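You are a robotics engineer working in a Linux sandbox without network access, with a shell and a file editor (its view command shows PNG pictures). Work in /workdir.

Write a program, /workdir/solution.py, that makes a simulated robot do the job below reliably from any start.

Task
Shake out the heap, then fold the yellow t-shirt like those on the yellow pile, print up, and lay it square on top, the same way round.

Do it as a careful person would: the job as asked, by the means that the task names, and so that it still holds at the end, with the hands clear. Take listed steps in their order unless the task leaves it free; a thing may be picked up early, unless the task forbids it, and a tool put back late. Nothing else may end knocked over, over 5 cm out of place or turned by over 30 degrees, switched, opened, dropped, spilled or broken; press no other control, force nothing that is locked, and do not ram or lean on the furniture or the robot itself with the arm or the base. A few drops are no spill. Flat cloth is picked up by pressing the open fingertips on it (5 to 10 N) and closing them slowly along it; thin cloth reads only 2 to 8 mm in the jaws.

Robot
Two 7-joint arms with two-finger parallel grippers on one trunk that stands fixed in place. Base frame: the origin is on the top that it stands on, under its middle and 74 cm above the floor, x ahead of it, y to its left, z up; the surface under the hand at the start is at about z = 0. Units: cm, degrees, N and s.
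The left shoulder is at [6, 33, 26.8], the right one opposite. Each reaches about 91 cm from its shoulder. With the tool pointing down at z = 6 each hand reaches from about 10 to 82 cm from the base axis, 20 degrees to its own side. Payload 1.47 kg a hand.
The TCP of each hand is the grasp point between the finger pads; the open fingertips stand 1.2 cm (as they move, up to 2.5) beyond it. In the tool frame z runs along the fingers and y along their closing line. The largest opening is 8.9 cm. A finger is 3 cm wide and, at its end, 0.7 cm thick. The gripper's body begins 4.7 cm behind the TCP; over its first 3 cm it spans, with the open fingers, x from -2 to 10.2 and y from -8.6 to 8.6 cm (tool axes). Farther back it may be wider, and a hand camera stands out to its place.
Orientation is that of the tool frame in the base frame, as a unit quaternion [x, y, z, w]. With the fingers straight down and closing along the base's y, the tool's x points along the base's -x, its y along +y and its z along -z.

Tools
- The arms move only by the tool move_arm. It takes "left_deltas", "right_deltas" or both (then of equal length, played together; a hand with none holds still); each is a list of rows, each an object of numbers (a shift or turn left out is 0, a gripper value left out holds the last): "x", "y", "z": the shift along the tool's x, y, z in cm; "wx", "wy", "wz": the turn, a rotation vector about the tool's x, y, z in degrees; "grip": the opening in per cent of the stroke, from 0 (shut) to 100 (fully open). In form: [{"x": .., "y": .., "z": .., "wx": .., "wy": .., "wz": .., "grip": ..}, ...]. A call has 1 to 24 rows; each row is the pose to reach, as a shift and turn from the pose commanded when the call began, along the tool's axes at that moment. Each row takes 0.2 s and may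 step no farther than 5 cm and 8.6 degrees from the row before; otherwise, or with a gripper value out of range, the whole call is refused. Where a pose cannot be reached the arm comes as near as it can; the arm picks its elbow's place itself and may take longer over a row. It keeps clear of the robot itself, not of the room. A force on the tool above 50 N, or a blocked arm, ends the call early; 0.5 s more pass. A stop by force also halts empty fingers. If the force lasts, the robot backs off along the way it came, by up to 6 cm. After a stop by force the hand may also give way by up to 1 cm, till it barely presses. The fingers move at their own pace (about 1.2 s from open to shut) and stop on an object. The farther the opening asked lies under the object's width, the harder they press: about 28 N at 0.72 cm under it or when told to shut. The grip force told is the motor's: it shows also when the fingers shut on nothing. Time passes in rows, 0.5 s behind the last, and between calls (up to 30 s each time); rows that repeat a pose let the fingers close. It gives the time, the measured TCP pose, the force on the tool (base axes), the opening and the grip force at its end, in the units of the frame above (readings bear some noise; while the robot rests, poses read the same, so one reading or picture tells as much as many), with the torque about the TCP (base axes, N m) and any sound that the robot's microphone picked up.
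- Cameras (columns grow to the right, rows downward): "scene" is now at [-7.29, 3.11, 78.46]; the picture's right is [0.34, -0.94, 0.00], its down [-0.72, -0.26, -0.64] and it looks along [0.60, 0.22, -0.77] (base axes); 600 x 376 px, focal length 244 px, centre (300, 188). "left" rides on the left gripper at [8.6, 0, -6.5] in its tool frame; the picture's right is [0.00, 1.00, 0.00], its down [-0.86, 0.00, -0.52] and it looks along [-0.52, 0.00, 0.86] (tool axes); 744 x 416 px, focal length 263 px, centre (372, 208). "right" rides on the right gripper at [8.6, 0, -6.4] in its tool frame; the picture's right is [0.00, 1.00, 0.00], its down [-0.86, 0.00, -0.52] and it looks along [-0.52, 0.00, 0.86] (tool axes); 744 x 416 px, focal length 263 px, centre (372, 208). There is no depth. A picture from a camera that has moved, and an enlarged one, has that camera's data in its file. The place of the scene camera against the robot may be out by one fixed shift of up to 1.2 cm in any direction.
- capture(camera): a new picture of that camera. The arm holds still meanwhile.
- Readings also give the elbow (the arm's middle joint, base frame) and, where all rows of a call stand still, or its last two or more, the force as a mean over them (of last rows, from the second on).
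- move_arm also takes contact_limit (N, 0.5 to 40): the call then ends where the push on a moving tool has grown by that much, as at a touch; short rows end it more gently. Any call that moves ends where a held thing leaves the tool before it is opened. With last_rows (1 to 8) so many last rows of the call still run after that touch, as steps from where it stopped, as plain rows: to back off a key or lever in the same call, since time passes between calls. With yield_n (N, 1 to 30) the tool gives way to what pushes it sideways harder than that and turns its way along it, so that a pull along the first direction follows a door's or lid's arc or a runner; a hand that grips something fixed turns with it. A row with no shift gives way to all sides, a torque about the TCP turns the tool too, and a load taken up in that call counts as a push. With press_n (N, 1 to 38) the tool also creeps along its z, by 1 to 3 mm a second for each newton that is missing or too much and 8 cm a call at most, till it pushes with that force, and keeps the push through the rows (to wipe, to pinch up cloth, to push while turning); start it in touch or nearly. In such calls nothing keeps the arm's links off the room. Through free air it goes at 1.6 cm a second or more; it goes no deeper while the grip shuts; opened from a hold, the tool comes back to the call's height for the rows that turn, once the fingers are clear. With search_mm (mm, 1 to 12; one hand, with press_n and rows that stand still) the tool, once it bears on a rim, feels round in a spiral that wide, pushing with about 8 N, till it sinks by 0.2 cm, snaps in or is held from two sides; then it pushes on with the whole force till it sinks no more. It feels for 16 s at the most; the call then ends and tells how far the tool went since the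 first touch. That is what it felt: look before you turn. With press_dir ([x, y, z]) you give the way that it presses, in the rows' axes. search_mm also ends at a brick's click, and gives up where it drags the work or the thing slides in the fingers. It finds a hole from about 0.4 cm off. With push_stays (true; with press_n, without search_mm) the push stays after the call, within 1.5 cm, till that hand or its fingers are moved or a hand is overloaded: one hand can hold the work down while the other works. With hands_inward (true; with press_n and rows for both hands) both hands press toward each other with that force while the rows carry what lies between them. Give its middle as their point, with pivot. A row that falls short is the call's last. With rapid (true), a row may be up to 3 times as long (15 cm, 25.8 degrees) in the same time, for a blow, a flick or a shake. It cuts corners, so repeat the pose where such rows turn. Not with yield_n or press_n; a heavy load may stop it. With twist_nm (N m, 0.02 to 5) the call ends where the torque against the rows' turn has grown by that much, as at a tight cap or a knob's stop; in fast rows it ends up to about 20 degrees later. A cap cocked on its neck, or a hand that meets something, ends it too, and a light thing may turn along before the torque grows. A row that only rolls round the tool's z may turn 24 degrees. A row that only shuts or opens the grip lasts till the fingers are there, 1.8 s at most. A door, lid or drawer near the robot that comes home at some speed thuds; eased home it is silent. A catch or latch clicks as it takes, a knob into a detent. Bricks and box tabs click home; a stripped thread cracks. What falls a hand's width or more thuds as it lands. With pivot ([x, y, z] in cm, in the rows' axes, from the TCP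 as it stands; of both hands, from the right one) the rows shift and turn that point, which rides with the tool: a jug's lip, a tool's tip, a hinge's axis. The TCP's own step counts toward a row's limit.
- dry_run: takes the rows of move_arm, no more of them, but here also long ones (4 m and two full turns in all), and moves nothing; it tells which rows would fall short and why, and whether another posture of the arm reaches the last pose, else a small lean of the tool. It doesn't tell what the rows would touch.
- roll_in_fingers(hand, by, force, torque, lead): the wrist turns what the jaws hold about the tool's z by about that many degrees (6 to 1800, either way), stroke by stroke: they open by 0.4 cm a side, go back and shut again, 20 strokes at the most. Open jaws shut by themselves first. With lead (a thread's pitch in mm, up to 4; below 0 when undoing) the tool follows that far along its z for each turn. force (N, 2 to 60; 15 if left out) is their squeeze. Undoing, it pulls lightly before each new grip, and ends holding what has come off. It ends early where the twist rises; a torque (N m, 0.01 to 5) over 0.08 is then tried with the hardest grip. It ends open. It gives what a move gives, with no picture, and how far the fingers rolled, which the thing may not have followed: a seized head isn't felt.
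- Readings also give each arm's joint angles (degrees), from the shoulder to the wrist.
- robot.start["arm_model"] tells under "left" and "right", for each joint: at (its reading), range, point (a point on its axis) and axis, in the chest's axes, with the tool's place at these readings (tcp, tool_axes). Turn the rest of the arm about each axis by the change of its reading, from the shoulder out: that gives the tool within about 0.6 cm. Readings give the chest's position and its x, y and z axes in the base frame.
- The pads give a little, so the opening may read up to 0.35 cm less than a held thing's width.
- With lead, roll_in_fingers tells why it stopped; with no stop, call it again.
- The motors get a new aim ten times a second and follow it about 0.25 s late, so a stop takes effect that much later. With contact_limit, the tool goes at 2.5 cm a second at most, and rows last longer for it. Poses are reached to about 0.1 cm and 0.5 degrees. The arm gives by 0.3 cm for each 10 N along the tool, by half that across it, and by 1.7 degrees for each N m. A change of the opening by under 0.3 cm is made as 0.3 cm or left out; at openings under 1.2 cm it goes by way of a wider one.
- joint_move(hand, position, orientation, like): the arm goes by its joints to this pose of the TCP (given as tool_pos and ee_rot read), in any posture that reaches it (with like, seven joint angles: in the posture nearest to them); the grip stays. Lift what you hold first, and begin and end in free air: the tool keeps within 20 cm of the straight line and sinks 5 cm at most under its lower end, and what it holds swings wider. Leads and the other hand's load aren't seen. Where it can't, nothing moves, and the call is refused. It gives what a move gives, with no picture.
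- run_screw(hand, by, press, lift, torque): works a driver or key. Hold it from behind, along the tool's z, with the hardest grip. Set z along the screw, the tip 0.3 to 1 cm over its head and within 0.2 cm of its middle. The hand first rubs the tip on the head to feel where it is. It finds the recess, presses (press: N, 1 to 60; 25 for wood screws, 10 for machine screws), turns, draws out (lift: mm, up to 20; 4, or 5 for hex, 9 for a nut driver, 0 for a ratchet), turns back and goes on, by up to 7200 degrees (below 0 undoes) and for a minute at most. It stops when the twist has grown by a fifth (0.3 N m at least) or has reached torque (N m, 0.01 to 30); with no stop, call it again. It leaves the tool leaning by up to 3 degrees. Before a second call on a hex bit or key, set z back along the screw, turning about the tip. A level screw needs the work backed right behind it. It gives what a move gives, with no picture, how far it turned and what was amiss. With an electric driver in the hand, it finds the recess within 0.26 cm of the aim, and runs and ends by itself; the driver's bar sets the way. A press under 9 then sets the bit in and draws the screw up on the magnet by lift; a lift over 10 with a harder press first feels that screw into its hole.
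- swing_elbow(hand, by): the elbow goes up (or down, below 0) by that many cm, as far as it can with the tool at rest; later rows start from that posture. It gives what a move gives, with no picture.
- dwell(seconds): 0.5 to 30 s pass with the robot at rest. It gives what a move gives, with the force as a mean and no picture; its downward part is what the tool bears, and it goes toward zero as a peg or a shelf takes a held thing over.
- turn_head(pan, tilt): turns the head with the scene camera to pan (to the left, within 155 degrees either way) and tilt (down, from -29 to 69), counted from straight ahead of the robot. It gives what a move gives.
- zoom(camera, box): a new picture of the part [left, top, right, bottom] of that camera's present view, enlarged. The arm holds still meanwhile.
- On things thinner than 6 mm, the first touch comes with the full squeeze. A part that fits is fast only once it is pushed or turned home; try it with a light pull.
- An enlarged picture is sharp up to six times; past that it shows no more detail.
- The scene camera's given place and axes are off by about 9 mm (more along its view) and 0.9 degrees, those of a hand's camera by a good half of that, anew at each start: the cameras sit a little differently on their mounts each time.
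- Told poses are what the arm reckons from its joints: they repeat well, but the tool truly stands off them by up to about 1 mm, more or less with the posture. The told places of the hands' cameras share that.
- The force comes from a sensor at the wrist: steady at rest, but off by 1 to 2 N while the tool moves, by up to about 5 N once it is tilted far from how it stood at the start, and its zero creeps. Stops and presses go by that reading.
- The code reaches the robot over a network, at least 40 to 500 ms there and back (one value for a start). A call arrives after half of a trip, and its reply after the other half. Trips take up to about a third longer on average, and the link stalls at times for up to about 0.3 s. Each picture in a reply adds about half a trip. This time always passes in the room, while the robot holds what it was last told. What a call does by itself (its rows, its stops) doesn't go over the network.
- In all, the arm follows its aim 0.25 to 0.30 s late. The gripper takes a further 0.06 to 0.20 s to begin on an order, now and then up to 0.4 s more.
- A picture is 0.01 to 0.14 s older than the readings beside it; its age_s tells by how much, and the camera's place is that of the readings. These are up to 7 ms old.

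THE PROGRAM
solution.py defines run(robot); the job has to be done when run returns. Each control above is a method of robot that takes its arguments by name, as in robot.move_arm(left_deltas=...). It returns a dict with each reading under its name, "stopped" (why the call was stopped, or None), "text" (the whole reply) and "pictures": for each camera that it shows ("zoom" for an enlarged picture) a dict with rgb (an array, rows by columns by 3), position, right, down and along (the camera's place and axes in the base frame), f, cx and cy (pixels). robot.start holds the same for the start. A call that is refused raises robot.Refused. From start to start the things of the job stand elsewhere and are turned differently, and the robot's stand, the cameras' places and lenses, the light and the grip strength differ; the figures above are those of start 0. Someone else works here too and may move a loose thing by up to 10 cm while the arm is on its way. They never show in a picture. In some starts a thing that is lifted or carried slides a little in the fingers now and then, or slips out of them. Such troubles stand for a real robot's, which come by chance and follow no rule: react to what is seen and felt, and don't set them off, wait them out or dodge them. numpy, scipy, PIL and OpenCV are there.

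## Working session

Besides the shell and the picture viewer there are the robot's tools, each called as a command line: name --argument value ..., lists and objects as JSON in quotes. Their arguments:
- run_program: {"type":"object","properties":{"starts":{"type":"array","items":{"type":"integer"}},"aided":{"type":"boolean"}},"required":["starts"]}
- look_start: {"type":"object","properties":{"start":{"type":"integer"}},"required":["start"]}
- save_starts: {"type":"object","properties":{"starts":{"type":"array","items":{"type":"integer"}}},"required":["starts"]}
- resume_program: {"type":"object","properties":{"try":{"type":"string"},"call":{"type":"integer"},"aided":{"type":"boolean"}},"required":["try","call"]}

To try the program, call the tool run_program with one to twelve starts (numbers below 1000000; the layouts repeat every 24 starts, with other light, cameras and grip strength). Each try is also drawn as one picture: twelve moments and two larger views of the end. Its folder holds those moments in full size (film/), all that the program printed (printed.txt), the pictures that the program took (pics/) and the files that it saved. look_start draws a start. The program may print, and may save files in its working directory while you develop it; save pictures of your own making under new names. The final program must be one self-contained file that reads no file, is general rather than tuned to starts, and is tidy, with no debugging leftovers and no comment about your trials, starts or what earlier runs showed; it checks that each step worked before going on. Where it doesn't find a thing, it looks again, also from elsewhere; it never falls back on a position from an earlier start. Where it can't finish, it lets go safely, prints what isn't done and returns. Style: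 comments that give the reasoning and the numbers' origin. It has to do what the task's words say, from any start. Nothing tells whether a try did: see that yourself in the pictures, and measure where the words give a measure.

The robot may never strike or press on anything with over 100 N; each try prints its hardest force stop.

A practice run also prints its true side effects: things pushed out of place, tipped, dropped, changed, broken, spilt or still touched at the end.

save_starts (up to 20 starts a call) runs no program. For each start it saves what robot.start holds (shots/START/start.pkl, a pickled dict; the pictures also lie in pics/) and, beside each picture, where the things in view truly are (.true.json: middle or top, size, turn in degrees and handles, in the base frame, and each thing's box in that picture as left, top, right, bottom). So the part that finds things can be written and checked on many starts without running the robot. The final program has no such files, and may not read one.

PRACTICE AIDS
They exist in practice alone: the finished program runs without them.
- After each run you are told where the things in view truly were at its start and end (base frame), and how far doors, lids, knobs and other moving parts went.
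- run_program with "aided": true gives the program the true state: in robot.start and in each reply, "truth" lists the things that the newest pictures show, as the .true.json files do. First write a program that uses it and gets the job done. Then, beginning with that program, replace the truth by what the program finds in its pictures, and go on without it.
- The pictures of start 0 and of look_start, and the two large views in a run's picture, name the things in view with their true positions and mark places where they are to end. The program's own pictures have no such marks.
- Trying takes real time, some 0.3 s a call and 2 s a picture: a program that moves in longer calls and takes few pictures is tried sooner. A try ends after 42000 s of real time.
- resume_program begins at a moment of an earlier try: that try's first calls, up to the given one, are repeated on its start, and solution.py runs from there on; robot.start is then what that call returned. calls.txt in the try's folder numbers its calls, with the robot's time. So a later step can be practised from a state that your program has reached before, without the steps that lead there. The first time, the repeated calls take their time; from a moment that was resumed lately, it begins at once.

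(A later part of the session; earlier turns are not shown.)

```bash
cd /workdir; cat src/a_geo.py src/b_see.py
```

```text
from collections import namedtuple
from itertools import permutations, product

import cv2
import numpy as np
from scipy import ndimage
from scipy.spatial.transform import Rotation

LEFT, RIGHT = "left", "right"
HANDS = (LEFT, RIGHT)
OTHER = {LEFT: RIGHT, RIGHT: LEFT}
SIDE = {LEFT: 1, RIGHT: -1}
SHOULDER = {LEFT: np.array([6.0, 33.0, 26.8]), RIGHT: np.array([6.0, -33.0, 26.8])}
UP = np.array([0.0, 0.0, 1.0])


class Trouble(Exception):
    """A step did not work; the text says what was seen or felt."""


# ------------------------------------------------------------------ geometry

def vec(*values):
    return np.array(values, float)


def norm(v):
    return np.linalg.norm(v, axis=-1)


def unit(v):
    v = np.asarray(v, float)
    return v / np.maximum(norm(v), 1e-9)[..., None]


def wrap(angle, half=180.0):
    return (angle + half) % (2 * half) - half


def heading(v):
    return np.degrees(np.arctan2(v[..., 1], v[..., 0]))


def along(angle):
    return np.stack([np.cos(np.radians(angle)), np.sin(np.radians(angle))], -1)


def lattice(first, second):
    return np.stack(np.meshgrid(first, second, indexing="ij"), -1).astype(float)


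def at_height(points, z):
    points = np.asarray(points, float)[..., :2]
    return np.concatenate([points, np.broadcast_to(z, points.shape[:-1])[..., None]], -1)


def subdivide(path, parts):
    """Cuts each leg of a path (its last axis but one) into equal parts."""
    t = np.arange(parts)[:, None] / parts
    legs = path[..., :-1, None, :] * (1 - t) + path[..., 1:, None, :] * t
    return np.concatenate([legs.reshape(path.shape[:-2] + (-1, path.shape[-1])), path[..., -1:, :]], -2)


class Frame:
    """A place on the table. Local points are (across, ahead), with an optional height."""

    def __init__(self, origin, angle):
        self.origin, self.angle = np.asarray(origin, float), angle
        self.axes = np.array([along(angle - 90), along(angle)])

    def world(self, points):
        points = np.array(points, float)
        points[..., :2] = self.origin + points[..., :2] @ self.axes
        return points

    def local(self, points):
        return (np.asarray(points)[..., :2] - self.origin) @ self.axes.T


def bearing(hand, point):
    """The heading from the shoulder. It runs on through the inner side and past the back,
    as the arm goes there between the mast and its own base, away from the walls."""
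    inward = -60 * SIDE[hand]
    return inward + wrap(heading(np.asarray(point)[..., :2] - SHOULDER[hand][:2]) - inward)


# A pose is [x, y, z, yaw, lean_x, lean_y]: yaw is the heading of the tool's x (the
# camera's side), lean is the way and the angle by which the fingers leave the vertical.
# Yaw is kept within 180 degrees of the hand's bearing from its shoulder, so that a
# straight blend of two poses never winds the last joint through its stop.

def pose(hand, xy, z, yaw=None, lean=(0.0, 0.0)):
    out = bearing(hand, xy)
    return np.r_[xy[:2], z, out if yaw is None else out + wrap(yaw - out), lean]


def raised(poses, dz):
    return poses + vec(0, 0, dz, 0, 0, 0)


def shifted(poses, shift):
    return poses + np.r_[shift, 0, 0, 0, 0]


def tool_axes(poses):
    poses = np.asarray(poses)
    tilt = np.stack([poses[..., 5], -poses[..., 4], 0 * poses[..., 4]], -1).reshape(-1, 3)
    c, s = along(poses[..., 3]).reshape(-1, 2).T
    upright = np.array([[c, s, 0 * c], [s, -c, 0 * c], [0 * c, 0 * c, 0 * c - 1]]).transpose(2, 0, 1)
    return (Rotation.from_rotvec(tilt, degrees=True).as_matrix() @ upright).reshape(poses.shape[:-1] + (3, 3))


def pose_of(hand, position, axes, last_joint):
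    lean = unit(axes[:2, 2]) * np.degrees(np.arccos(np.clip(-axes[2, 2], -1, 1)))
    x = Rotation.from_rotvec([-lean[1], lean[0], 0], degrees=True).apply(axes[:, 0])
    about = bearing(hand, position) - last_joint
    return np.r_[position, about + wrap(heading(x) - about), lean]


# From arm_model, with the arm straight up: the step to each joint from the one before. The joints
# turn about z and y by turns, and the left arm's readings count the z turns the other way.
JOINT_STEPS = np.array([(0, 0, 0), (0, 0, 0), (0, 0, 0), (5.25, 0, 29.3), (-7.75, 0, 0), (0, 0, 34.3), (-7.6, 0, 0)])
JOINT_RANGE = np.array([(-175, -116, -175, -3, -175, -95, -175), (175, 118, 175, 181, 175, 178, 175)])
JOINT_SENSE = {LEFT: vec(-1, 1, -1, 1, -1, 1, -1), RIGHT: np.ones(7)}
HAND_LENGTH, WRIST_STEP, WRIST_REACH = 24.6, 7.6, (13.5, 64.0)
# Arm and hand as balls: link, middle in that link's axes, radius. The arm's were laid over its
# pictures; the hand's follow its description, with the jaws half open and the camera at -x.
BALLS = np.array([
    (1, 0, 7, 0, 6), (1, 0, 6, 12, 4.5), (2, 3, 6, 22, 5), (3, 0, 0, 0, 5.5), (3, 0, -6.5, 0, 5.5),
    (3, -7.75, -8.5, 7, 5), (3, -7.75, 0, 8, 5.3), (3, -7.75, 0, 18, 5.2), (4, 0, -8, 27.5, 3.8),
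    (4, 0, -6.5, 34.3, 4.6), (5, 0, 0, 0, 4.8), (6, 0, 0, -4.5, 4.5), (6, 0, 0, 6, 5),
    (6, 0, 2, 14.6, 4), (6, 0, -2, 14.6, 4), (6, 0, 4.2, 19.1, 2.4), (6, 0, -4.2, 19.1, 2.4), (6, 0, 2, 25.4, 1.5),
    (6, 0, -2, 25.4, 1.5), (6, -8.6, 0, 17.6, 2.4), (6, -5.5, 0, 12.6, 2.2), (6, 5.5, 0, 11.6, 2.6)])
LINK, RADII = BALLS[:, 0].astype(int), BALLS[:, 4]


def links(hand, joints):
    """The places and axes of the seven links."""
    place, axes = SHOULDER[hand], np.eye(3)
    places, frames = [], []
    for k, step in enumerate(JOINT_STEPS):
        c, s = np.moveaxis(along(joints[..., k]), -1, 0)
        a, b = (2, 0) if k % 2 else (0, 1)
        turn = np.zeros(c.shape + (3, 3)) + np.eye(3)
        turn[..., a, a], turn[..., a, b], turn[..., b, a], turn[..., b, b] = c, -s, s, c
        place, axes = place + axes @ step, axes @ turn
        places.append(np.broadcast_to(place, c.shape + (3,)))
        frames.append(axes)
    return np.stack(places, -2), np.stack(frames, -3)


def tcp_of(hand, joints):
    places, frames = links(hand, joints)
    return places[..., 6, :] + HAND_LENGTH * frames[..., 6, :, 2]


def approach(hand, joints, poses, times, moving=np.ones(7)):
    """Steps the joints toward the poses by the least motion, which is how the robot does it."""
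    goal = tool_axes(poses) * (-1, -1, 1)
    for _ in range(times):
        places, frames = links(hand, joints)
        pivots = np.where(np.arange(7)[:, None] % 2, frames[..., 1], frames[..., 2])
        tcp = places[..., 6, :] + HAND_LENGTH * pivots[..., 6, :]
        rates = np.concatenate([np.cross(pivots, tcp[..., None, :] - places) / 100, pivots], -1) * moving[:, None]
        miss = np.concatenate([(poses[..., :3] - tcp) / 100, np.cross(frames[..., 6, :, :], goal, axis=-2).sum(-1) / 2], -1)
        step = rates @ np.linalg.solve(np.swapaxes(rates, -1, -2) @ rates + 1e-4 * np.eye(6), miss[..., None])
        step = np.degrees(step[..., 0])
        joints = joints + step / np.maximum(abs(step).max(-1, keepdims=True) / 35, 1)
    return joints


def elbow_up(hand, poses):
    """The joints that give these poses with the elbow as high as the first joint's stop allows."""
    out = bearing(hand, poses)
    guess = np.stack(np.broadcast_arrays(out, 0, 0, 110, 0, 70, out - poses[..., 3]), -1)
    joints = approach(hand, guess, poses, 6, vec(1, 1, 0, 1, 1, 1, 1))
    excess = joints[..., :1] - np.clip(joints[..., :1], -156, 156)
    if excess.any():
        joints = approach(hand, joints + excess * vec(-1, 0, 1, 0, 0, 0, 0), poses, 3, vec(0, 1, 1, 1, 1, 1, 1))
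    return joints


def joints_along(hand, paths, joints=None):
    """The joints at each pose of the paths, setting out from given ones or with the elbow up."""
    joints = elbow_up(hand, paths[..., 0, :]) if joints is None else np.broadcast_to(joints, paths.shape[:-2] + (7,))
    found = []
    for poses in np.moveaxis(paths, -2, 0):
        joints = approach(hand, joints, poses, 2)
        found.append(joints)
    return np.stack(found, -2)


def balls_of(hand, joints):
    places, frames = links(hand, joints)
    return places[..., LINK, :] + np.einsum("...bij,bj->...bi", frames[..., LINK, :, :], BALLS[:, 1:4])


def within_reach(hand, poses):
    """Leans the tool from or toward the shoulder as little as brings the wrist into reach."""
    leans = np.array(sorted(range(-20, 51, 5), key=abs), float)
    tries = np.repeat(poses[..., None, :], len(leans), -2)
    tries[..., 4:] += along(bearing(hand, poses))[..., None, :] * leans[:, None]
    lean = np.radians(norm(tries[..., 4:]))[..., None]
    fingers = np.concatenate([unit(tries[..., 4:]) * np.sin(lean), -np.cos(lean)], -1)
    flange = tries[..., :3] - HAND_LENGTH * fingers
    side = at_height(along(bearing(hand, flange) + 90), 0.0)
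    span = norm(flange - WRIST_STEP * unit(np.cross(fingers, side)) - SHOULDER[hand])
    # A wrist right over the shoulder would spin the first joint, so 10 cm are kept from there.
    margin = np.min([span - WRIST_REACH[0], WRIST_REACH[1] - span, norm(flange[..., :2] - SHOULDER[hand][:2]) - 10], 0)
    first = np.argmax(np.minimum(margin, 3), -1)
    return np.take_along_axis(tries, first[..., None, None], -2)[..., 0, :]


def gaps_between(left_joints, right_joints):
    """The least gap between the arms, for each pairing of a left path with a right one."""
    a = np.moveaxis(balls_of(LEFT, left_joints), 1, 0).astype(np.float32)
    b = np.moveaxis(balls_of(RIGHT, right_joints), 1, 0).astype(np.float32)
    a, b = a.reshape(len(a), -1, 3), b.reshape(len(b), -1, 3)
    squares = (a * a).sum(-1)[:, :, None] + (b * b).sum(-1)[:, None] - 2 * a @ b.transpose(0, 2, 1)
    nearest = np.sqrt(np.maximum(squares.min(0), 0)).reshape(len(left_joints), len(RADII), len(right_joints), -1)
    return (nearest - RADII[:, None, None] - RADII).min((1, 3))


def post_gap(points, centre, radius, top):
    return np.hypot(np.maximum(norm(points[..., :2] - centre[:2]) - radius, 0), np.maximum(points[..., 2] - top, 0))


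class Room:
    """The table top as a rectangle: u runs to the long wall, v along it to the open end."""

    # Triangulated in the pictures: the walls stand 1 cm behind the top, and the window sill
    # juts 5 cm over it, 15 to 19 cm up, along the last 31 cm before the open end.
    WALL_GAP, SILL_DEPTH, SILL_LENGTH, SILL_Z = 0.7, 5.0, 31.0, (15.0, 19.0)

    def __init__(self, angle, low, high):
        self.angle, self.low, self.high = angle, vec(*low), vec(*high)
        self.axes = np.array([along(angle), along(angle + 90)])

    def inside(self, points):
        """How far points are from the nearest edge of the top (negative: beyond it)."""
        uv = np.asarray(points)[..., :2] @ self.axes.T
        return np.minimum(uv - self.low, self.high - uv).min(-1)

    def free(self, points):
        """How far table points are from an edge and from the feet of the robot."""
        feet = [norm(points[..., :2] - SHOULDER[h][:2]) - 6.5 for h in HANDS]
        return np.min(feet + [norm(points[..., :2] - vec(2, 0)) - 6, self.inside(points)], 0)

    def gaps(self, points):
        """How far points are from the walls and the sill."""
        u, v = np.moveaxis(points[..., :2] @ self.axes.T, -1, 0)
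        z = points[..., 2]
        sill = norm(np.maximum(np.stack([self.high[0] - self.SILL_DEPTH - u, self.high[1] - self.SILL_LENGTH - v,
                                         np.maximum(self.SILL_Z[0] - z, z - self.SILL_Z[1])], -1), 0))
        return np.min([self.high[0] + self.WALL_GAP - u, v - self.low[1] + self.WALL_GAP, sill], 0)

    def clearance(self, hand, poses, joints, load=()):
        """The least room that hand and arm have, the ends of reach and of the joints included.
        A load is a set of balls (across the jaws, depth under the TCP, radius)."""
        balls, (places, frames) = balls_of(hand, joints), links(hand, joints)
        tcp = places[..., 6, :] + HAND_LENGTH * frames[..., 6, :, 2]
        radii = RADII
        for across, depth, radius in load:
            ball = tcp + across * frames[..., 6, :, 0] - depth * UP
            balls, radii = np.concatenate([balls, ball[..., None, :]], -2), np.r_[radii, radius]
        own = np.where(np.r_[LINK == 6, np.ones(len(load))], post_gap(balls, SHOULDER[hand], 6, 33), 99)
        robot = np.min([own, post_gap(balls, SHOULDER[OTHER[hand]], 8, 36),
                        post_gap(balls, vec(0, 0), 2.5, 90), post_gap(balls, vec(3, 0), 4.5, 10)], 0)
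        stops = np.minimum(joints - JOINT_RANGE[0], JOINT_RANGE[1] - joints).min(-1)
        # With the wrist straight two joints line up, and the arm may wind itself round them.
        guarded = np.min([(robot - radii).min(-1), WRIST_REACH[1] - norm(places[..., 5, :] - SHOULDER[hand]),
                          8 - 4 * norm(tcp - poses[..., :3]), stops / 3 - 1, joints[..., 5] / 3 - 1], 0)
        # The robot itself keeps within these bounds, so a near miss counts for less than at a wall.
        return np.min([(self.gaps(balls) - radii).min(-1), np.maximum(guarded, guarded / 4)], 0)

    def clearance_at(self, hand, poses):
        return self.clearance(hand, poses, elbow_up(hand, poses))


# -------------------------------------------------------------------- vision

def project(picture, points):
    d = np.asarray(points, float) - picture["position"]
    depth = np.maximum(d @ picture["along"], 1e-3)
    return np.stack([picture["cx"] + picture["f"] * (d @ picture["right"]) / depth,
                     picture["cy"] + picture["f"] * (d @ picture["down"]) / depth], -1)


def unproject(picture, pixels, z):
    pixels = np.asarray(pixels, float)
    ray = picture["along"] + ((pixels[..., :1] - picture["cx"]) * picture["right"]
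                              + (pixels[..., 1:] - picture["cy"]) * picture["down"]) / picture["f"]
    return picture["position"] + ray * (z - picture["position"][2]) / np.minimum(ray[..., 2:], -1e-3)


def log_colour(picture, blur=0.8):
    """Logarithms of red, green and blue: their differences depend little on light and shade."""
    return np.moveaxis(np.log(cv2.GaussianBlur(picture["rgb"].astype(np.float32), (0, 0), blur) + 4), -1, 0)


def sample(picture, layer, points, outside=np.nan):
    """Values of a per-pixel layer where the picture shows a grid of points."""
    pixels = (project(picture, points) - 0.5).astype(np.float32)
    return cv2.remap(layer.astype(np.float32), pixels[..., 0], pixels[..., 1], cv2.INTER_LINEAR,
                     borderValue=outside)


TABLE_SIZE = (80, 120)  # measured in plan views of the top


def find_room(pictures):
    """Fits the table's rectangle. Walls and floor are both warmer in colour than the grey top,
    so red over blue steps up across each of its edges, by 0.06 at the least."""
    ticks = np.arange(-110.0, 110.5)
    grid = np.stack(np.meshgrid(ticks, ticks, [0.0], indexing="ij"), -1)[:, :, 0]
    slopes = []
    for picture in pictures:
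        red, _, blue = log_colour(picture, 1.0)
        warmth = cv2.GaussianBlur(sample(picture, red - blue, grid), (5, 5), 1.0)
        slope = np.nan_to_num(np.stack(np.gradient(warmth), -1))
        # Capped, so that the length of an edge counts and not its contrast.
        slopes.append(slope / np.maximum(norm(slope), 0.02)[..., None])
    slope = np.sum(slopes, 0).astype(np.float32)
    middle = len(ticks) // 2

    def fit(angle):
        turn = cv2.getRotationMatrix2D((middle, middle), -angle, 1)
        turned = cv2.warpAffine(slope, turn, slope.shape[:2]) @ np.array([along(angle), along(angle + 90)]).T
        steps = turned * (abs(turned) > 0.9 * norm(turned)[..., None])
        score = 0
        for k in (0, 1):
            # Sum along each side, for every place of the rectangle's low corner.
            sums = np.cumsum(steps[..., k], 1 - k)
            (a, b), size = np.ogrid[middle - 45:middle, middle - 95:middle - 30], TABLE_SIZE
            sides = sums[a + size[0], b + size[1]] - sums[a + size[0], b] - sums[a, b + size[1]] + sums[a, b]
            score = score + sides
        i, j = np.unravel_index(np.argmax(score), score.shape)
        return score[i, j], angle, vec(i - 45, j - 95)

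    _, angle, _ = max((fit(a) for a in np.arange(-66, 24, 3.0)), key=lambda f: f[0])
    _, angle, low = max((fit(a) for a in angle + np.arange(-2, 2.1, 0.5)), key=lambda f: f[0])
    return Room(angle, low, low + TABLE_SIZE)
```

```bash
cd /workdir; cat src/b_see2.py
```

```text
def yellow_mask(picture):
    """Green squared over red times blue is e^0.55 on the shirts and about e^0.06 on the table."""
    red, green, blue = log_colour(picture)
    mask = (2 * green - red - blue > 0.3) & (red - green > -0.6) & (green > np.log(22))
    return cv2.morphologyEx(mask.astype(np.uint8), cv2.MORPH_OPEN, np.ones((3, 3), np.uint8))


def other_things(picture, room):
    """Table points covered by something strongly coloured that is not yellow."""
    red, green, blue = log_colour(picture, 1.5)
    grid = at_height(lattice(np.arange(-60, 90, 2), np.arange(-90, 70, 2)), 1.5)
    tint = sample(picture, np.where(green > np.log(18), red + blue - 2 * green, 0), grid, 0)
    return grid[ndimage.binary_opening((tint > 0.3) & (room.inside(grid) > 2), np.ones((2, 2)))][:, :2]


def resample(outline, step):
    closed = np.r_[outline, outline[:1]]
    run = np.r_[0, np.cumsum(norm(np.diff(closed, axis=0)))]
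    return np.stack([np.interp(np.arange(0, run[-1], step), run, c) for c in closed.T], -1)


class Shape:
    """An area in plan view."""

    CELL, STEP, MARGIN = 0.25, 0.3, 20.0

    def __init__(self, corners):
        self.outline = resample(corners, self.STEP)
        self.low = self.outline.min(0) - self.MARGIN
        self.mask = np.zeros(((np.ptp(self.outline, axis=0) + 2 * self.MARGIN) / self.CELL).astype(int), np.uint8)
        cv2.fillPoly(self.mask, [np.round((self.outline - self.low)[:, ::-1] / self.CELL * 16).astype(np.int32)], 1, shift=4)
        self.points = self.low + np.argwhere(self.mask) * self.CELL
        self.area, self.centre = len(self.points) * self.CELL ** 2, self.points.mean(0)
        inner, outer = (cv2.distanceTransform(m, cv2.DIST_L2, 5) for m in (self.mask, 1 - self.mask))
        self.distance = (outer - inner) * self.CELL

    def outside(self, points):
        """How far points lie outside the rim (negative: inside)."""
        cells = np.moveaxis((np.asarray(points) - self.low) / self.CELL, -1, 0)
        return ndimage.map_coordinates(self.distance, cells.reshape(2, -1), order=1, mode="nearest").reshape(cells.shape[1:])

    def covers(self, points):
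        return (self.outside(points) < 0).astype(float)

    def inward(self, points, radius=3.0):
        """The way into the cloth from rim points, and the share of a disc round them that is
        cloth: a half on a straight edge, a quarter at a square corner."""
        disc = lattice(*[np.linspace(-radius, radius, 16)] * 2).reshape(-1, 2)
        disc = disc[norm(disc) < radius]
        inside = self.covers(np.asarray(points)[..., None, :] + disc)
        return unit(inside @ disc), inside.mean(-1)

    def tips(self):
        """The rim's outward corners, the sharpest first."""
        share = ndimage.gaussian_filter1d(self.inward(self.outline)[1], 1.0, mode="wrap")
        found = np.flatnonzero((share <= ndimage.minimum_filter1d(share, 21, mode="wrap")) & (share < 0.41))
        return self.outline[found[np.argsort(share[found])]]

    def farthest(self, measure):
        """The rim point with the greatest measure; a corner counts up to 3 cm more than an edge."""
        return self.outline[np.argmax(measure(self.outline) - 12 * self.inward(self.outline)[1])]

    def ends(self):
        first = self.farthest(lambda p: norm(p[:, None] - p[::5]).max(1))
        return first, self.farthest(lambda p: norm(p - first))

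    def box(self):
        """The tightest rectangle: middle, sides, heading of the first side, share that is cloth."""
        middle, sides, angle = cv2.minAreaRect(self.outline.astype(np.float32))
        return vec(*middle), vec(*sides), angle, self.area / max(np.prod(sides), 1)


class Patch(Shape):
    """A yellow area of a picture, taken to lie at a given height."""

    def __init__(self, picture, contour, z):
        super().__init__(unproject(picture, contour + 0.5, z)[:, :2])
        self.picture, self.z = picture, z
        height, width = picture["rgb"].shape[:2]
        self.cut = bool((contour < 2).any() or (contour > (width - 3, height - 3)).any())

    def printed(self):
        """The points that show the green print: red is below green there, well above on yellow."""
        red, green, _ = log_colour(self.picture)
        points = self.points[ndimage.binary_erosion(self.mask, iterations=4)[self.mask > 0]]
        hue = sample(self.picture, red - green, at_height(points, self.z)[:, None, :][::2], 9)[:, 0]
        return points[::2][hue < np.median(hue) - 0.28]


def patches(picture, room, z):
    """The yellow areas on the table, the largest first."""
    found = []
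    for contour in cv2.findContours(yellow_mask(picture), cv2.RETR_EXTERNAL, cv2.CHAIN_APPROX_NONE)[0]:
        points = unproject(picture, contour[:, 0] + 0.5, z)[:, :2]
        if len(points) > 30 and np.mean(room.inside(points) > -3) > 0.7 and np.ptp(points, axis=0).max() < 120:
            if cv2.contourArea(points.astype(np.float32)) > 25:
                found.append(Patch(picture, contour[:, 0], z))
    return sorted(found, key=lambda patch: -patch.area)


def realign(patch, picture, point):
    """How far the cloth round a point lies from where the patch has it, as a hand camera sees
    it from near, and the share of that view which then agrees."""
    near, slack, cell = 9.0, 4.5, Patch.CELL
    ticks = np.arange(-near, near + 0.01, cell)
    layer = 2.0 * yellow_mask(picture) - 1
    layer[int(picture["cy"] + 0.15 * picture["f"]):] = 0  # the fingers stand below this row
    seen = sample(picture, layer, at_height(point + lattice(ticks, ticks), patch.z), 0)
    ticks = np.arange(-near - slack, near + slack + 0.01, cell)
    expected = (2 * patch.covers(point + lattice(ticks, ticks)) - 1).astype(np.float32)
    match = cv2.matchTemplate(expected, seen, cv2.TM_CCORR) / max(abs(seen).sum(), 1)
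    shifts = lattice(*[np.linspace(slack, -slack, len(match))] * 2)
    best = np.unravel_index(np.argmax(match - 0.002 * norm(shifts) ** 2), match.shape)
    return shifts[best], (1 + match[best]) / 2


class Packet(Frame):
    """A folded shirt: its middle, its heading toward the collar, its width and length."""

    def __init__(self, patch):
        middle, sides, angle, self.fill = patch.box()
        green = patch.printed()
        if patch.cut or len(green) < 60:
            raise Trouble("no whole folded shirt with a print is in view")
        # The print lies nearer to the fold than to the collar.
        quarter = int(np.round((heading(middle - green.mean(0)) - angle) / 90))
        super().__init__(middle, wrap(angle + 90 * quarter))
        self.length, self.width = sides[quarter % 2], sides[1 - quarter % 2]
        self.patch = patch


# The open shirt, measured in plan views, in cm from the middle of its hem.
HEM_CORNER, ARMPIT, CUFF, SLEEVE_TIP = vec(15.3, 0), vec(15.6, 26.4), vec(19.2, 25.3), vec(24.2, 33)
SHOULDER_END, COLLAR, LENGTH, PRINT_MIDDLE = vec(14, 39.7), vec(6.6, 42.7), 43.7, vec(0, 29)
HALF_PATTERN = np.array([HEM_CORNER, ARMPIT, CUFF, SLEEVE_TIP, SHOULDER_END, COLLAR, (5.2, LENGTH), (2.5, 42.2)])
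PATTERN = Shape(np.r_[HALF_PATTERN, HALF_PATTERN[::-1] * (-1, 1)])


class Shirt(Frame):
    """The pattern laid on a patch, open or doubled over along one straight edge of the patch,
    as a shirt lies after it was put down from two hands. The frame is that of the collar's side.
    misfit is the mean distance between the two rims."""

    def __init__(self, patch):
        self.patch, self.green = patch, patch.printed()
        hull = cv2.approxPolyDP(cv2.convexHull(patch.outline.astype(np.float32)), 1.2, True)[:, 0].astype(float)
        edges = sorted(zip(hull, np.roll(hull, 1, 0)), key=lambda edge: -norm(edge[0] - edge[1]))[:2]
        self.misfit, self.crease, (x, y, angle) = min((self.fit(*edge) for edge in edges), key=lambda fit: fit[0])
        super().__init__(vec(x, y) - PATTERN.centre[1] * along(angle), angle)
        if self.crease.local(self.world((0, LENGTH)))[1] < 0:
            super().__init__(self.crease.world(self.crease.local(self.origin) * (1, -1)), wrap(2 * self.crease.angle - 180 - angle))

    def fit(self, a, b):
        patch = self.patch
        crease = Frame(a, heading(b - a) + 90)
        crease = Frame(a, crease.angle + 180 * (crease.local(patch.centre)[1] < 0))
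        rim = patch.outline[::6]
        rim = rim[crease.local(rim)[:, 1] > 1.5]
        rims = np.array([rim, crease.world(crease.local(rim) * (1, -1))])
        pattern = np.r_[PATTERN.outline[::7], [PRINT_MIDDLE]] - PATTERN.centre

        def misfit(places):
            axes = np.stack([along(places[:, 2] - 90), along(places[:, 2])], 1)
            laid = crease.local(places[:, None, :2] + pattern @ axes)
            laid[..., 1] = abs(laid[..., 1])
            laid = crease.world(laid)
            over = np.clip(patch.outside(laid), 0, 5).mean(-1)
            if len(self.green) > 20:
                over += 0.2 * np.clip(norm(laid[:, -1] - np.median(self.green, 0)) - 3.5, 0, 6)
            local = (rims[:, None] - places[:, None, :2]) @ axes.transpose(0, 2, 1) + PATTERN.centre
            return over + np.minimum(abs(PATTERN.outside(local).min(0)), 5).mean(-1)

        # The shirt's middle lies near the patch, or up to half its depth nearer to the crease.
        x, y = crease.local(patch.centre)
        middles = crease.world(lattice(x + np.arange(-9, 9.1, 3), np.arange(-1, y + 4, 3)).reshape(-1, 2))
        places = np.array([(*middle, angle) for middle in middles for angle in range(0, 360, 10)])
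        places = places[np.argsort(misfit(places))[:12]]
        moves = np.array(list(product((-1, 0, 1), repeat=3))) * (1, 1, 3)
        for step in (1.5, 1, 1, 0.5, 0.5, 0.25, 0.25, 0.12):
            tries = places[:, None] + step * moves
            places = tries[np.arange(len(tries)), misfit(tries.reshape(-1, 3)).reshape(len(tries), -1).argmin(1)]
        misfits = misfit(places)
        return misfits.min(), crease, places[misfits.argmin()]

    def placed(self, points):
        """Where points of the pattern lie, those beyond the crease doubled back."""
        laid = self.crease.local(self.world(points))
        laid[..., 1] = abs(laid[..., 1])
        return self.crease.world(laid)

    def doubled(self, point):
        """Whether the other side of the crease lies on or under a point of the pattern."""
        across = self.crease.world(self.crease.local(self.world(point)) * (1, -1))
        return PATTERN.outside(self.local(across)) < 0

    def corner(self, point):
        """Where a corner of the pattern is seen, in the frame."""
        rim = self.patch.outline[norm(self.patch.outline - self.placed(point)) < 4.5]
        if not len(rim):
            raise Trouble("a corner of the shirt is hidden")
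        return self.local(rim[np.argmin(self.patch.inward(rim)[1])])

    def strays(self):
        """How far the rim strays from the open pattern: on the body, and on the sleeves."""
        own, seen = PATTERN.outline, self.local(self.patch.outline)
        points = np.r_[own, seen]
        gaps = abs(np.r_[self.patch.outside(self.world(own)), PATTERN.outside(seen)])
        sleeve = (abs(points[:, 0]) > SHOULDER_END[0]) & (points[:, 1] > CUFF[1] - 4)
        return gaps[~sleeve].max(), gaps[sleeve].max()

    def shows_print(self):
        return np.sum(norm(self.green - self.placed(PRINT_MIDDLE)) < 8) > 20
```

```bash
cd /workdir; cat src/c_arm.py
```

```text
# -------------------------------------------------------------------- motion

ENOUGH = 3.0    # more clearance than this earns nothing: the room is known to about 2 cm
TOO_TIGHT = -0.6  # the balls stand out of the real arm by about this much
TIP = 2.6       # height of the TCP when nearly shut fingertips touch the table
HOVER = 12.0    # from here a hand camera sees 9 cm all round the coming grip
AJAR = 45       # per cent: 4 cm between the fingertips
STROKE = 0.089  # cm of opening for each per cent

Ways = namedtuple("Ways", "paths joints rooms costs")
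Plan = namedtuple("Plan", "worth room paths")


def merit(clearance):
    return np.minimum(clearance, ENOUGH) + 4 * np.minimum(clearance - 1, 0)


def need(clearance):
    if clearance < TOO_TIGHT:
        raise Trouble("there is no room for the arms there")


def standing(joints):
    return Ways(np.zeros((1, 1, 6)), joints[None, None], vec(99), vec(0))


def best_together(choices):
    """Picks one way for each hand, out of hand -> Ways, so that the arms also keep apart."""
    left, right = (Ways(*(field[np.argsort(ways.costs - merit(ways.rooms))[:20]] for field in ways))
                   for ways in (choices[LEFT], choices[RIGHT]))
    rooms, gaps = np.minimum.outer(left.rooms, right.rooms), gaps_between(left.joints, right.joints)
    worths = merit(np.minimum(rooms, gaps)) - np.add.outer(left.costs, right.costs) + 0.1 * np.minimum(gaps - 10, 0)
    i, j = np.unravel_index(np.argmax(worths), worths.shape)
    # The robot guards its arms against each other, so a near miss there does no harm.
    return Plan(worths[i, j], min(rooms[i, j], max(gaps[i, j], gaps[i, j] / 4)), {LEFT: left.paths[i], RIGHT: right.paths[j]})


def ways_to_work(room, hand, points, closing, slack, roll=0.0, holding=None):
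    """The ways to pinch at the first point and carry on through the others, with the jaws
    closing along the given headings or up to slack degrees off them. The tool may tip
    about the closing line, which keeps both fingertips on the table; roll is a further lean.
    holding is the pose and the joints of a hand that has its grip already."""
    points = np.asarray(points, float)
    yaws = np.broadcast_to(closing, len(points)) + 90.0
    yaws = yaws - 180 * np.round(np.mean(yaws - bearing(hand, points)) / 180)
    kinds = np.array(list(product((-180, 0, 180), np.arange(-slack, slack + 1, 15), (0, -10, 10, -20, 20))), float)
    yaws = yaws + kinds[:, :1] + kinds[:, 1:2]
    winding = abs(yaws - bearing(hand, points)).max(1)
    kinds, yaws = (a[winding <= max(180, winding.min())] for a in (kinds, yaws))
    paths = np.concatenate([np.broadcast_to(points, yaws.shape + (3,)), yaws[..., None],
                            kinds[:, 2, None, None] * along(yaws) + roll], -1)
    paths[:, 1:] = within_reach(hand, paths[:, 1:])
    costs = abs(kinds[:, 1]) / 50 + (kinds[:, 2] / 14) ** 2
    start, joints = raised(paths[:, :1], HOVER - TIP), None
    if holding:
        start[:], joints = holding
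        paths[:, :1] = start
        costs = costs + abs(paths[:, 1, 3] - start[:, 0, 3]) / 60
    fine = np.concatenate([start, subdivide(paths, 3), raised(paths[:, -1:], HOVER - TIP)], 1)
    joints = joints_along(hand, fine, joints)
    return Ways(paths, joints, room.clearance(hand, fine, joints).min(-1), costs)


def plan_pair(room, works):
    """Shares two works (arguments of ways_to_work) out to the hands."""
    return max((best_together({hand: ways_to_work(room, hand, *work) for hand, work in zip(order, works)})
                for order in (HANDS, HANDS[::-1])), key=lambda plan: plan.worth)


def paths_between(hand, start, goal):
    """Paths through free air: straight or round the shoulder, level or over a rise."""
    t = np.linspace(0, 1, 17)[:, None]
    swell = np.minimum(1, 4 * np.minimum(t, 1 - t))[:, 0]
    straight = start + t * (goal - start)
    ends, centre = np.array([start, goal]), SHOULDER[hand][:2]
    angles = np.interp(t[:, 0], (0, 1), bearing(hand, ends))
    radii = np.interp(t[:, 0], (0, 1), norm(ends[:, :2] - centre))
    paths = []
    rounds = [(None, 0), (0, 0), (15, -15), (17, -12), (19, -8), (20, 0), (22, 0), (24, 0), (28, 0), (36, 0)]
    for (radius, lean), level in product(rounds, (None, min(start[2], goal[2]), 22, 32, 42, 50)):
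        path = straight.copy()
        if radius is not None:
            path[:, :2] = centre + along(angles) * (radii + swell * (radius - radii) * (radius > 0))[:, None]
            path[:, 4:] += along(angles) * (lean * swell)[:, None]
        if level is not None:
            path[:, 2] += swell * (max(level, min(start[2], goal[2])) - path[:, 2])
        paths.append(path)
    paths = np.array(paths)
    paths[:, 1:-1] = within_reach(hand, paths[:, 1:-1])
    return paths


class Arms:
    """Moves the arms and keeps the newest readings."""

    def __init__(self, robot, room):
        self.robot, self.room, self.last = robot, room, robot.start

    def call(self, control, **arguments):
        try:
            reply = getattr(self.robot, control)(**arguments)
        except self.robot.Refused as refusal:
            raise Trouble(f"{control} was refused: {refusal}") from None
        if "left_tool_pos" in reply:
            self.last = reply
        return reply

    def reading(self, hand, name):
        return np.array(self.last[f"{hand}_{name}"], float)

    def axes(self, hand):
        return Rotation.from_quat(self.reading(hand, "ee_rot")).as_matrix()

    def pose(self, hand):
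        return pose_of(hand, self.reading(hand, "tool_pos"), self.axes(hand), self.joints(hand)[6])

    def joints(self, hand):
        return self.reading(hand, "joint angles") * JOINT_SENSE[hand]

    def holds(self, hand):
        """Empty jaws read 0; two layers of this cloth read 0.2 cm and more."""
        return 0.1 < self.reading(hand, "gripper_width") < 2.2

    def play(self, tracks, grips=None, **options):
        """Runs hand -> poses, one a row. grips: hand -> an opening, or one for each row."""
        count = len(next(iter(tracks.values())))
        for first in range(0, count, 24):
            arguments, fast = dict(options), False
            for hand, track in tracks.items():
                part, axes = track[first:first + 24], self.axes(hand)
                turns = Rotation.from_matrix(axes.T @ tool_axes(part))
                rows = np.c_[(part[:, :3] - self.reading(hand, "tool_pos")) @ axes, turns.as_rotvec(degrees=True)]
                steps = np.diff(rows, axis=0, prepend=0)
                fast = fast or norm(steps[:, :3]).max() > 4.7 or norm(steps[:, 3:]).max() > 8.2
                rows = [dict(zip(("x", "y", "z", "wx", "wy", "wz"), row.tolist())) for row in rows]
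                if grips and hand in grips:
                    for row, grip in zip(rows, np.broadcast_to(np.array(grips[hand], float), count)[first:]):
                        if not np.isnan(grip):
                            row["grip"] = float(grip)
                arguments[hand + "_deltas"] = rows
            if fast:
                arguments["rapid"] = True
            stopped = self.call("move_arm", **arguments)["stopped"]
            if stopped:
                raise Trouble(f"a move was stopped: {stopped}")

    def paced(self, paths, step, turn=None):
        """Rows along hand -> path, evenly spaced by at most step cm and turn degrees."""
        turn = turn or (7.5 if step < 4.7 else 22.0)
        fine, effort = {}, 1e-6
        for hand, path in paths.items():
            fine[hand] = subdivide(np.vstack([self.pose(hand), path]), 6)
            turns = Rotation.from_matrix(tool_axes(fine[hand]))
            effort = np.max(np.broadcast_arrays(effort, norm(np.diff(fine[hand][:, :3], axis=0)) / step,
                                                np.degrees((turns[:-1].inv() * turns[1:]).magnitude()) / turn), 0)
        spent = np.r_[0, np.cumsum(effort)]
        marks = np.linspace(0, spent[-1], int(np.ceil(spent[-1])) + 1)[1:]
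        return {hand: np.stack([np.interp(marks, spent, c) for c in path.T], -1) for hand, path in fine.items()}

    def foresee(self, hand, paths, load=()):
        """What paths that begin at the present pose would bring. An arm that stands too tight
        already may still move, so long as that gets no worse."""
        joints = joints_along(hand, paths, self.joints(hand))
        rooms = self.room.clearance(hand, paths, joints, load)
        lengths = norm(np.diff(paths[..., :3], axis=1)).sum(1)
        return Ways(paths, joints, rooms[:, 1:].min(-1) - np.minimum(rooms[:, 0], 0), lengths / 40)

    def follow(self, paths, step=4.5, turn=None, grips=None, exact=2.0):
        tracks = self.paced(paths, step, turn)
        for hand, track in tracks.items():
            path = subdivide(np.vstack([self.pose(hand), track]), 2)[None]
            if self.foresee(hand, path).rooms[0] < TOO_TIGHT:
                self.call("swing_elbow", hand=hand, by=30)
                need(self.foresee(hand, path).rooms[0] + 0.5)
        self.play(tracks, grips)
        for hand, track in tracks.items():
            if norm(self.pose(hand)[:3] - track[-1, :3]) > exact:
                raise Trouble(f"the {hand} arm fell short")

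    def sidestep(self, paths):
        """The paths, shifted all alike by up to 4 cm if that makes room."""
        shifts = np.array([np.r_[x, y, np.zeros(4)] for x, y in product((0, -2, 2, -4, 4), repeat=2)])
        rooms = [self.foresee(hand, subdivide(np.insert(path + shifts[:, None], 0, self.pose(hand), 1), 3)).rooms
                 for hand, path in paths.items()]
        best = shifts[np.argmax(merit(np.min(rooms, 0) + 1) - norm(shifts) / 3)]
        return {hand: path + best for hand, path in paths.items()}

    def joint_ways(self, hand, goal, load):
        """Ways to a goal in one, two or three legs, over each of which the joints turn evenly."""
        paths, start = paths_between(hand, self.pose(hand), goal), self.joints(hand)
        stops = np.concatenate([paths[:1, [16, 16, 16]], paths[:, [8, 16, 16]], paths[:, [5, 11, 16]]])
        joints = subdivide(np.insert(elbow_up(hand, stops), 0, start, 1), 6)
        tcp = tcp_of(hand, joints)
        rooms = self.room.clearance(hand, tcp, joints, load)
        # joint_move lets the tool stray by 20 cm from the straight line and sink by 5 cm.
        strays = norm(tcp - subdivide(tcp[:, ::6], 6)).max(1)
        sinks = tcp[:, [0, -1], 2].min(1) - tcp[..., 2].min(1)
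        rooms = np.min([rooms[:, 1:].min(-1) - np.minimum(rooms[:, 0], 0), 17 - strays, 2 * (3.5 - sinks),
                        8 - 4 * norm(tcp[:, 6::6] - stops[..., :3]).max(1)], 0)
        return Ways(stops, joints, rooms, 0.5 * (norm(np.diff(stops, axis=1)) > 0).sum(1) + abs(np.diff(joints, axis=1)).max(2).sum(1) / 200)

    def travel(self, goals, load=()):
        """Takes one hand or both through free air to their goals, ending with the elbows up, as
        all plans count on that. Rows serve where the elbow does not wander sideways on the way;
        otherwise the arms go by their joints, one after the other."""
        postures = {hand: elbow_up(hand, goal) for hand, goal in goals.items()}
        choices = {hand: standing(self.joints(hand)) for hand in HANDS}
        for hand, goal in goals.items():
            ways = self.foresee(hand, paths_between(hand, self.pose(hand), goal), load)
            wander = norm(links(hand, ways.joints[:, -1])[0][:, 3] - links(hand, postures[hand])[0][3])
            wound = abs(ways.joints[:, -1] - postures[hand]).max(-1)
            choices[hand] = ways._replace(rooms=np.where((wander < 10) & (wound < 50), ways.rooms, -9))
        rows, legs = best_together(choices), []
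        if rows.room < ENOUGH:
            ways = {hand: self.joint_ways(hand, goal, load) for hand, goal in goals.items()}
            for order in permutations(goals):
                now, plans = {hand: standing(self.joints(hand)) for hand in HANDS}, {}
                for hand in order:
                    plans[hand] = best_together({**now, hand: ways[hand]})
                    now[hand] = standing(postures[hand])
                legs.append((min(plan.room for plan in plans.values()), {h: plan.paths[h] for h, plan in plans.items()}))
        clear, stops = max(legs, key=lambda leg: leg[0], default=(-99, None))
        need(max(clear, rows.room))
        if rows.room >= min(clear - 0.5, ENOUGH) and rows.room >= TOO_TIGHT:
            step, turn = (4.0, 12.0) if len(load) else (float(np.clip(3 * rows.room, 4.5, 10)), 20.0)
            self.follow({hand: rows.paths[hand][1:] for hand in goals}, step, turn)
            return
        for hand, poses in stops.items():
            for stop in poses[np.r_[True, norm(np.diff(poses, axis=0)) > 0]]:
                self.joint_move(hand, stop)

    def joint_move(self, hand, goal):
        stopped = self.call("joint_move", hand=hand, position=goal[:3].tolist(),
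                            orientation=Rotation.from_matrix(tool_axes(goal)).as_quat().tolist(),
                            like=(elbow_up(hand, goal) * JOINT_SENSE[hand]).tolist())["stopped"]
        if stopped or norm(self.pose(hand)[:3] - goal[:3]) > 2:
            raise Trouble(f"the {hand} arm fell short: {stopped}")

    def rest_pose(self, hand):
        """Ahead of its shoulder and high, the arm hides nothing of the table's middle."""
        spots = np.array([pose(hand, SHOULDER[hand][:2] + 23 * along(-SIDE[hand] * a), 32) for a in (0, 10, 20, 30)])
        return spots[np.argmax(np.minimum(self.room.clearance_at(hand, spots), ENOUGH + 1))]

    def park(self, hands=HANDS):
        goals = {hand: self.rest_pose(hand) for hand in hands}
        goals = {hand: goal for hand, goal in goals.items() if norm(goal[:3] - self.pose(hand)[:3]) > 1}
        if goals:
            self.travel(goals)

    def pinch(self, grips, opening, floor=0.0, draws=None):
        """Sets the open fingertips on the cloth at hand -> pose, presses with 7 N and shuts them.
        With draws (hand -> shift) the hand slides meanwhile, so that one finger stays put."""
        self.follow({h: [np.r_[p[:2], floor + TIP + z, p[3:]] for z in (3.5, 0.7)] for h, p in grips.items()},
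                    2.5, grips=dict.fromkeys(grips, opening))
        for _ in range(3):
            self.call("move_arm", press_n=7, **{hand + "_deltas": [{}] * 3 for hand in grips})
            if all(self.reading(hand, "force")[2] > 3 for hand in grips):
                break
        rows = {}
        for hand in grips:
            rows[hand + "_deltas"] = [{"grip": 0.0}]
            if draws:
                x, y, z = (np.r_[draws[hand], 0] @ self.axes(hand)).tolist()
                opening = self.reading(hand, "gripper_width") / STROKE
                rows[hand + "_deltas"] = [{"x": x * t, "y": y * t, "z": z * t, "grip": float(opening * (1 - u))}
                                          for t, u in ((0.15, 0.25), (0.4, 0.5), (0.65, 0.75), (0.9, 1), (1, 1), (1, 1))]
        self.call("move_arm", press_n=7, **rows)

    def check_hold(self, hands):
        for hand in hands:
            if not self.holds(hand):
                raise Trouble(f"the {hand} hand holds no cloth")

    def let_go(self, hands, opening=AJAR):
        """Opens where the hands are, then draws them straight up out of the cloth."""
        rise = vec(0.1, 0.2, 0.3, 0.5, 2.0, 5.0, 9.0)
        self.play({h: self.pose(h) + np.outer(rise, vec(0, 0, 1, 0, 0, 0)) for h in hands}, dict.fromkeys(hands, opening))
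```

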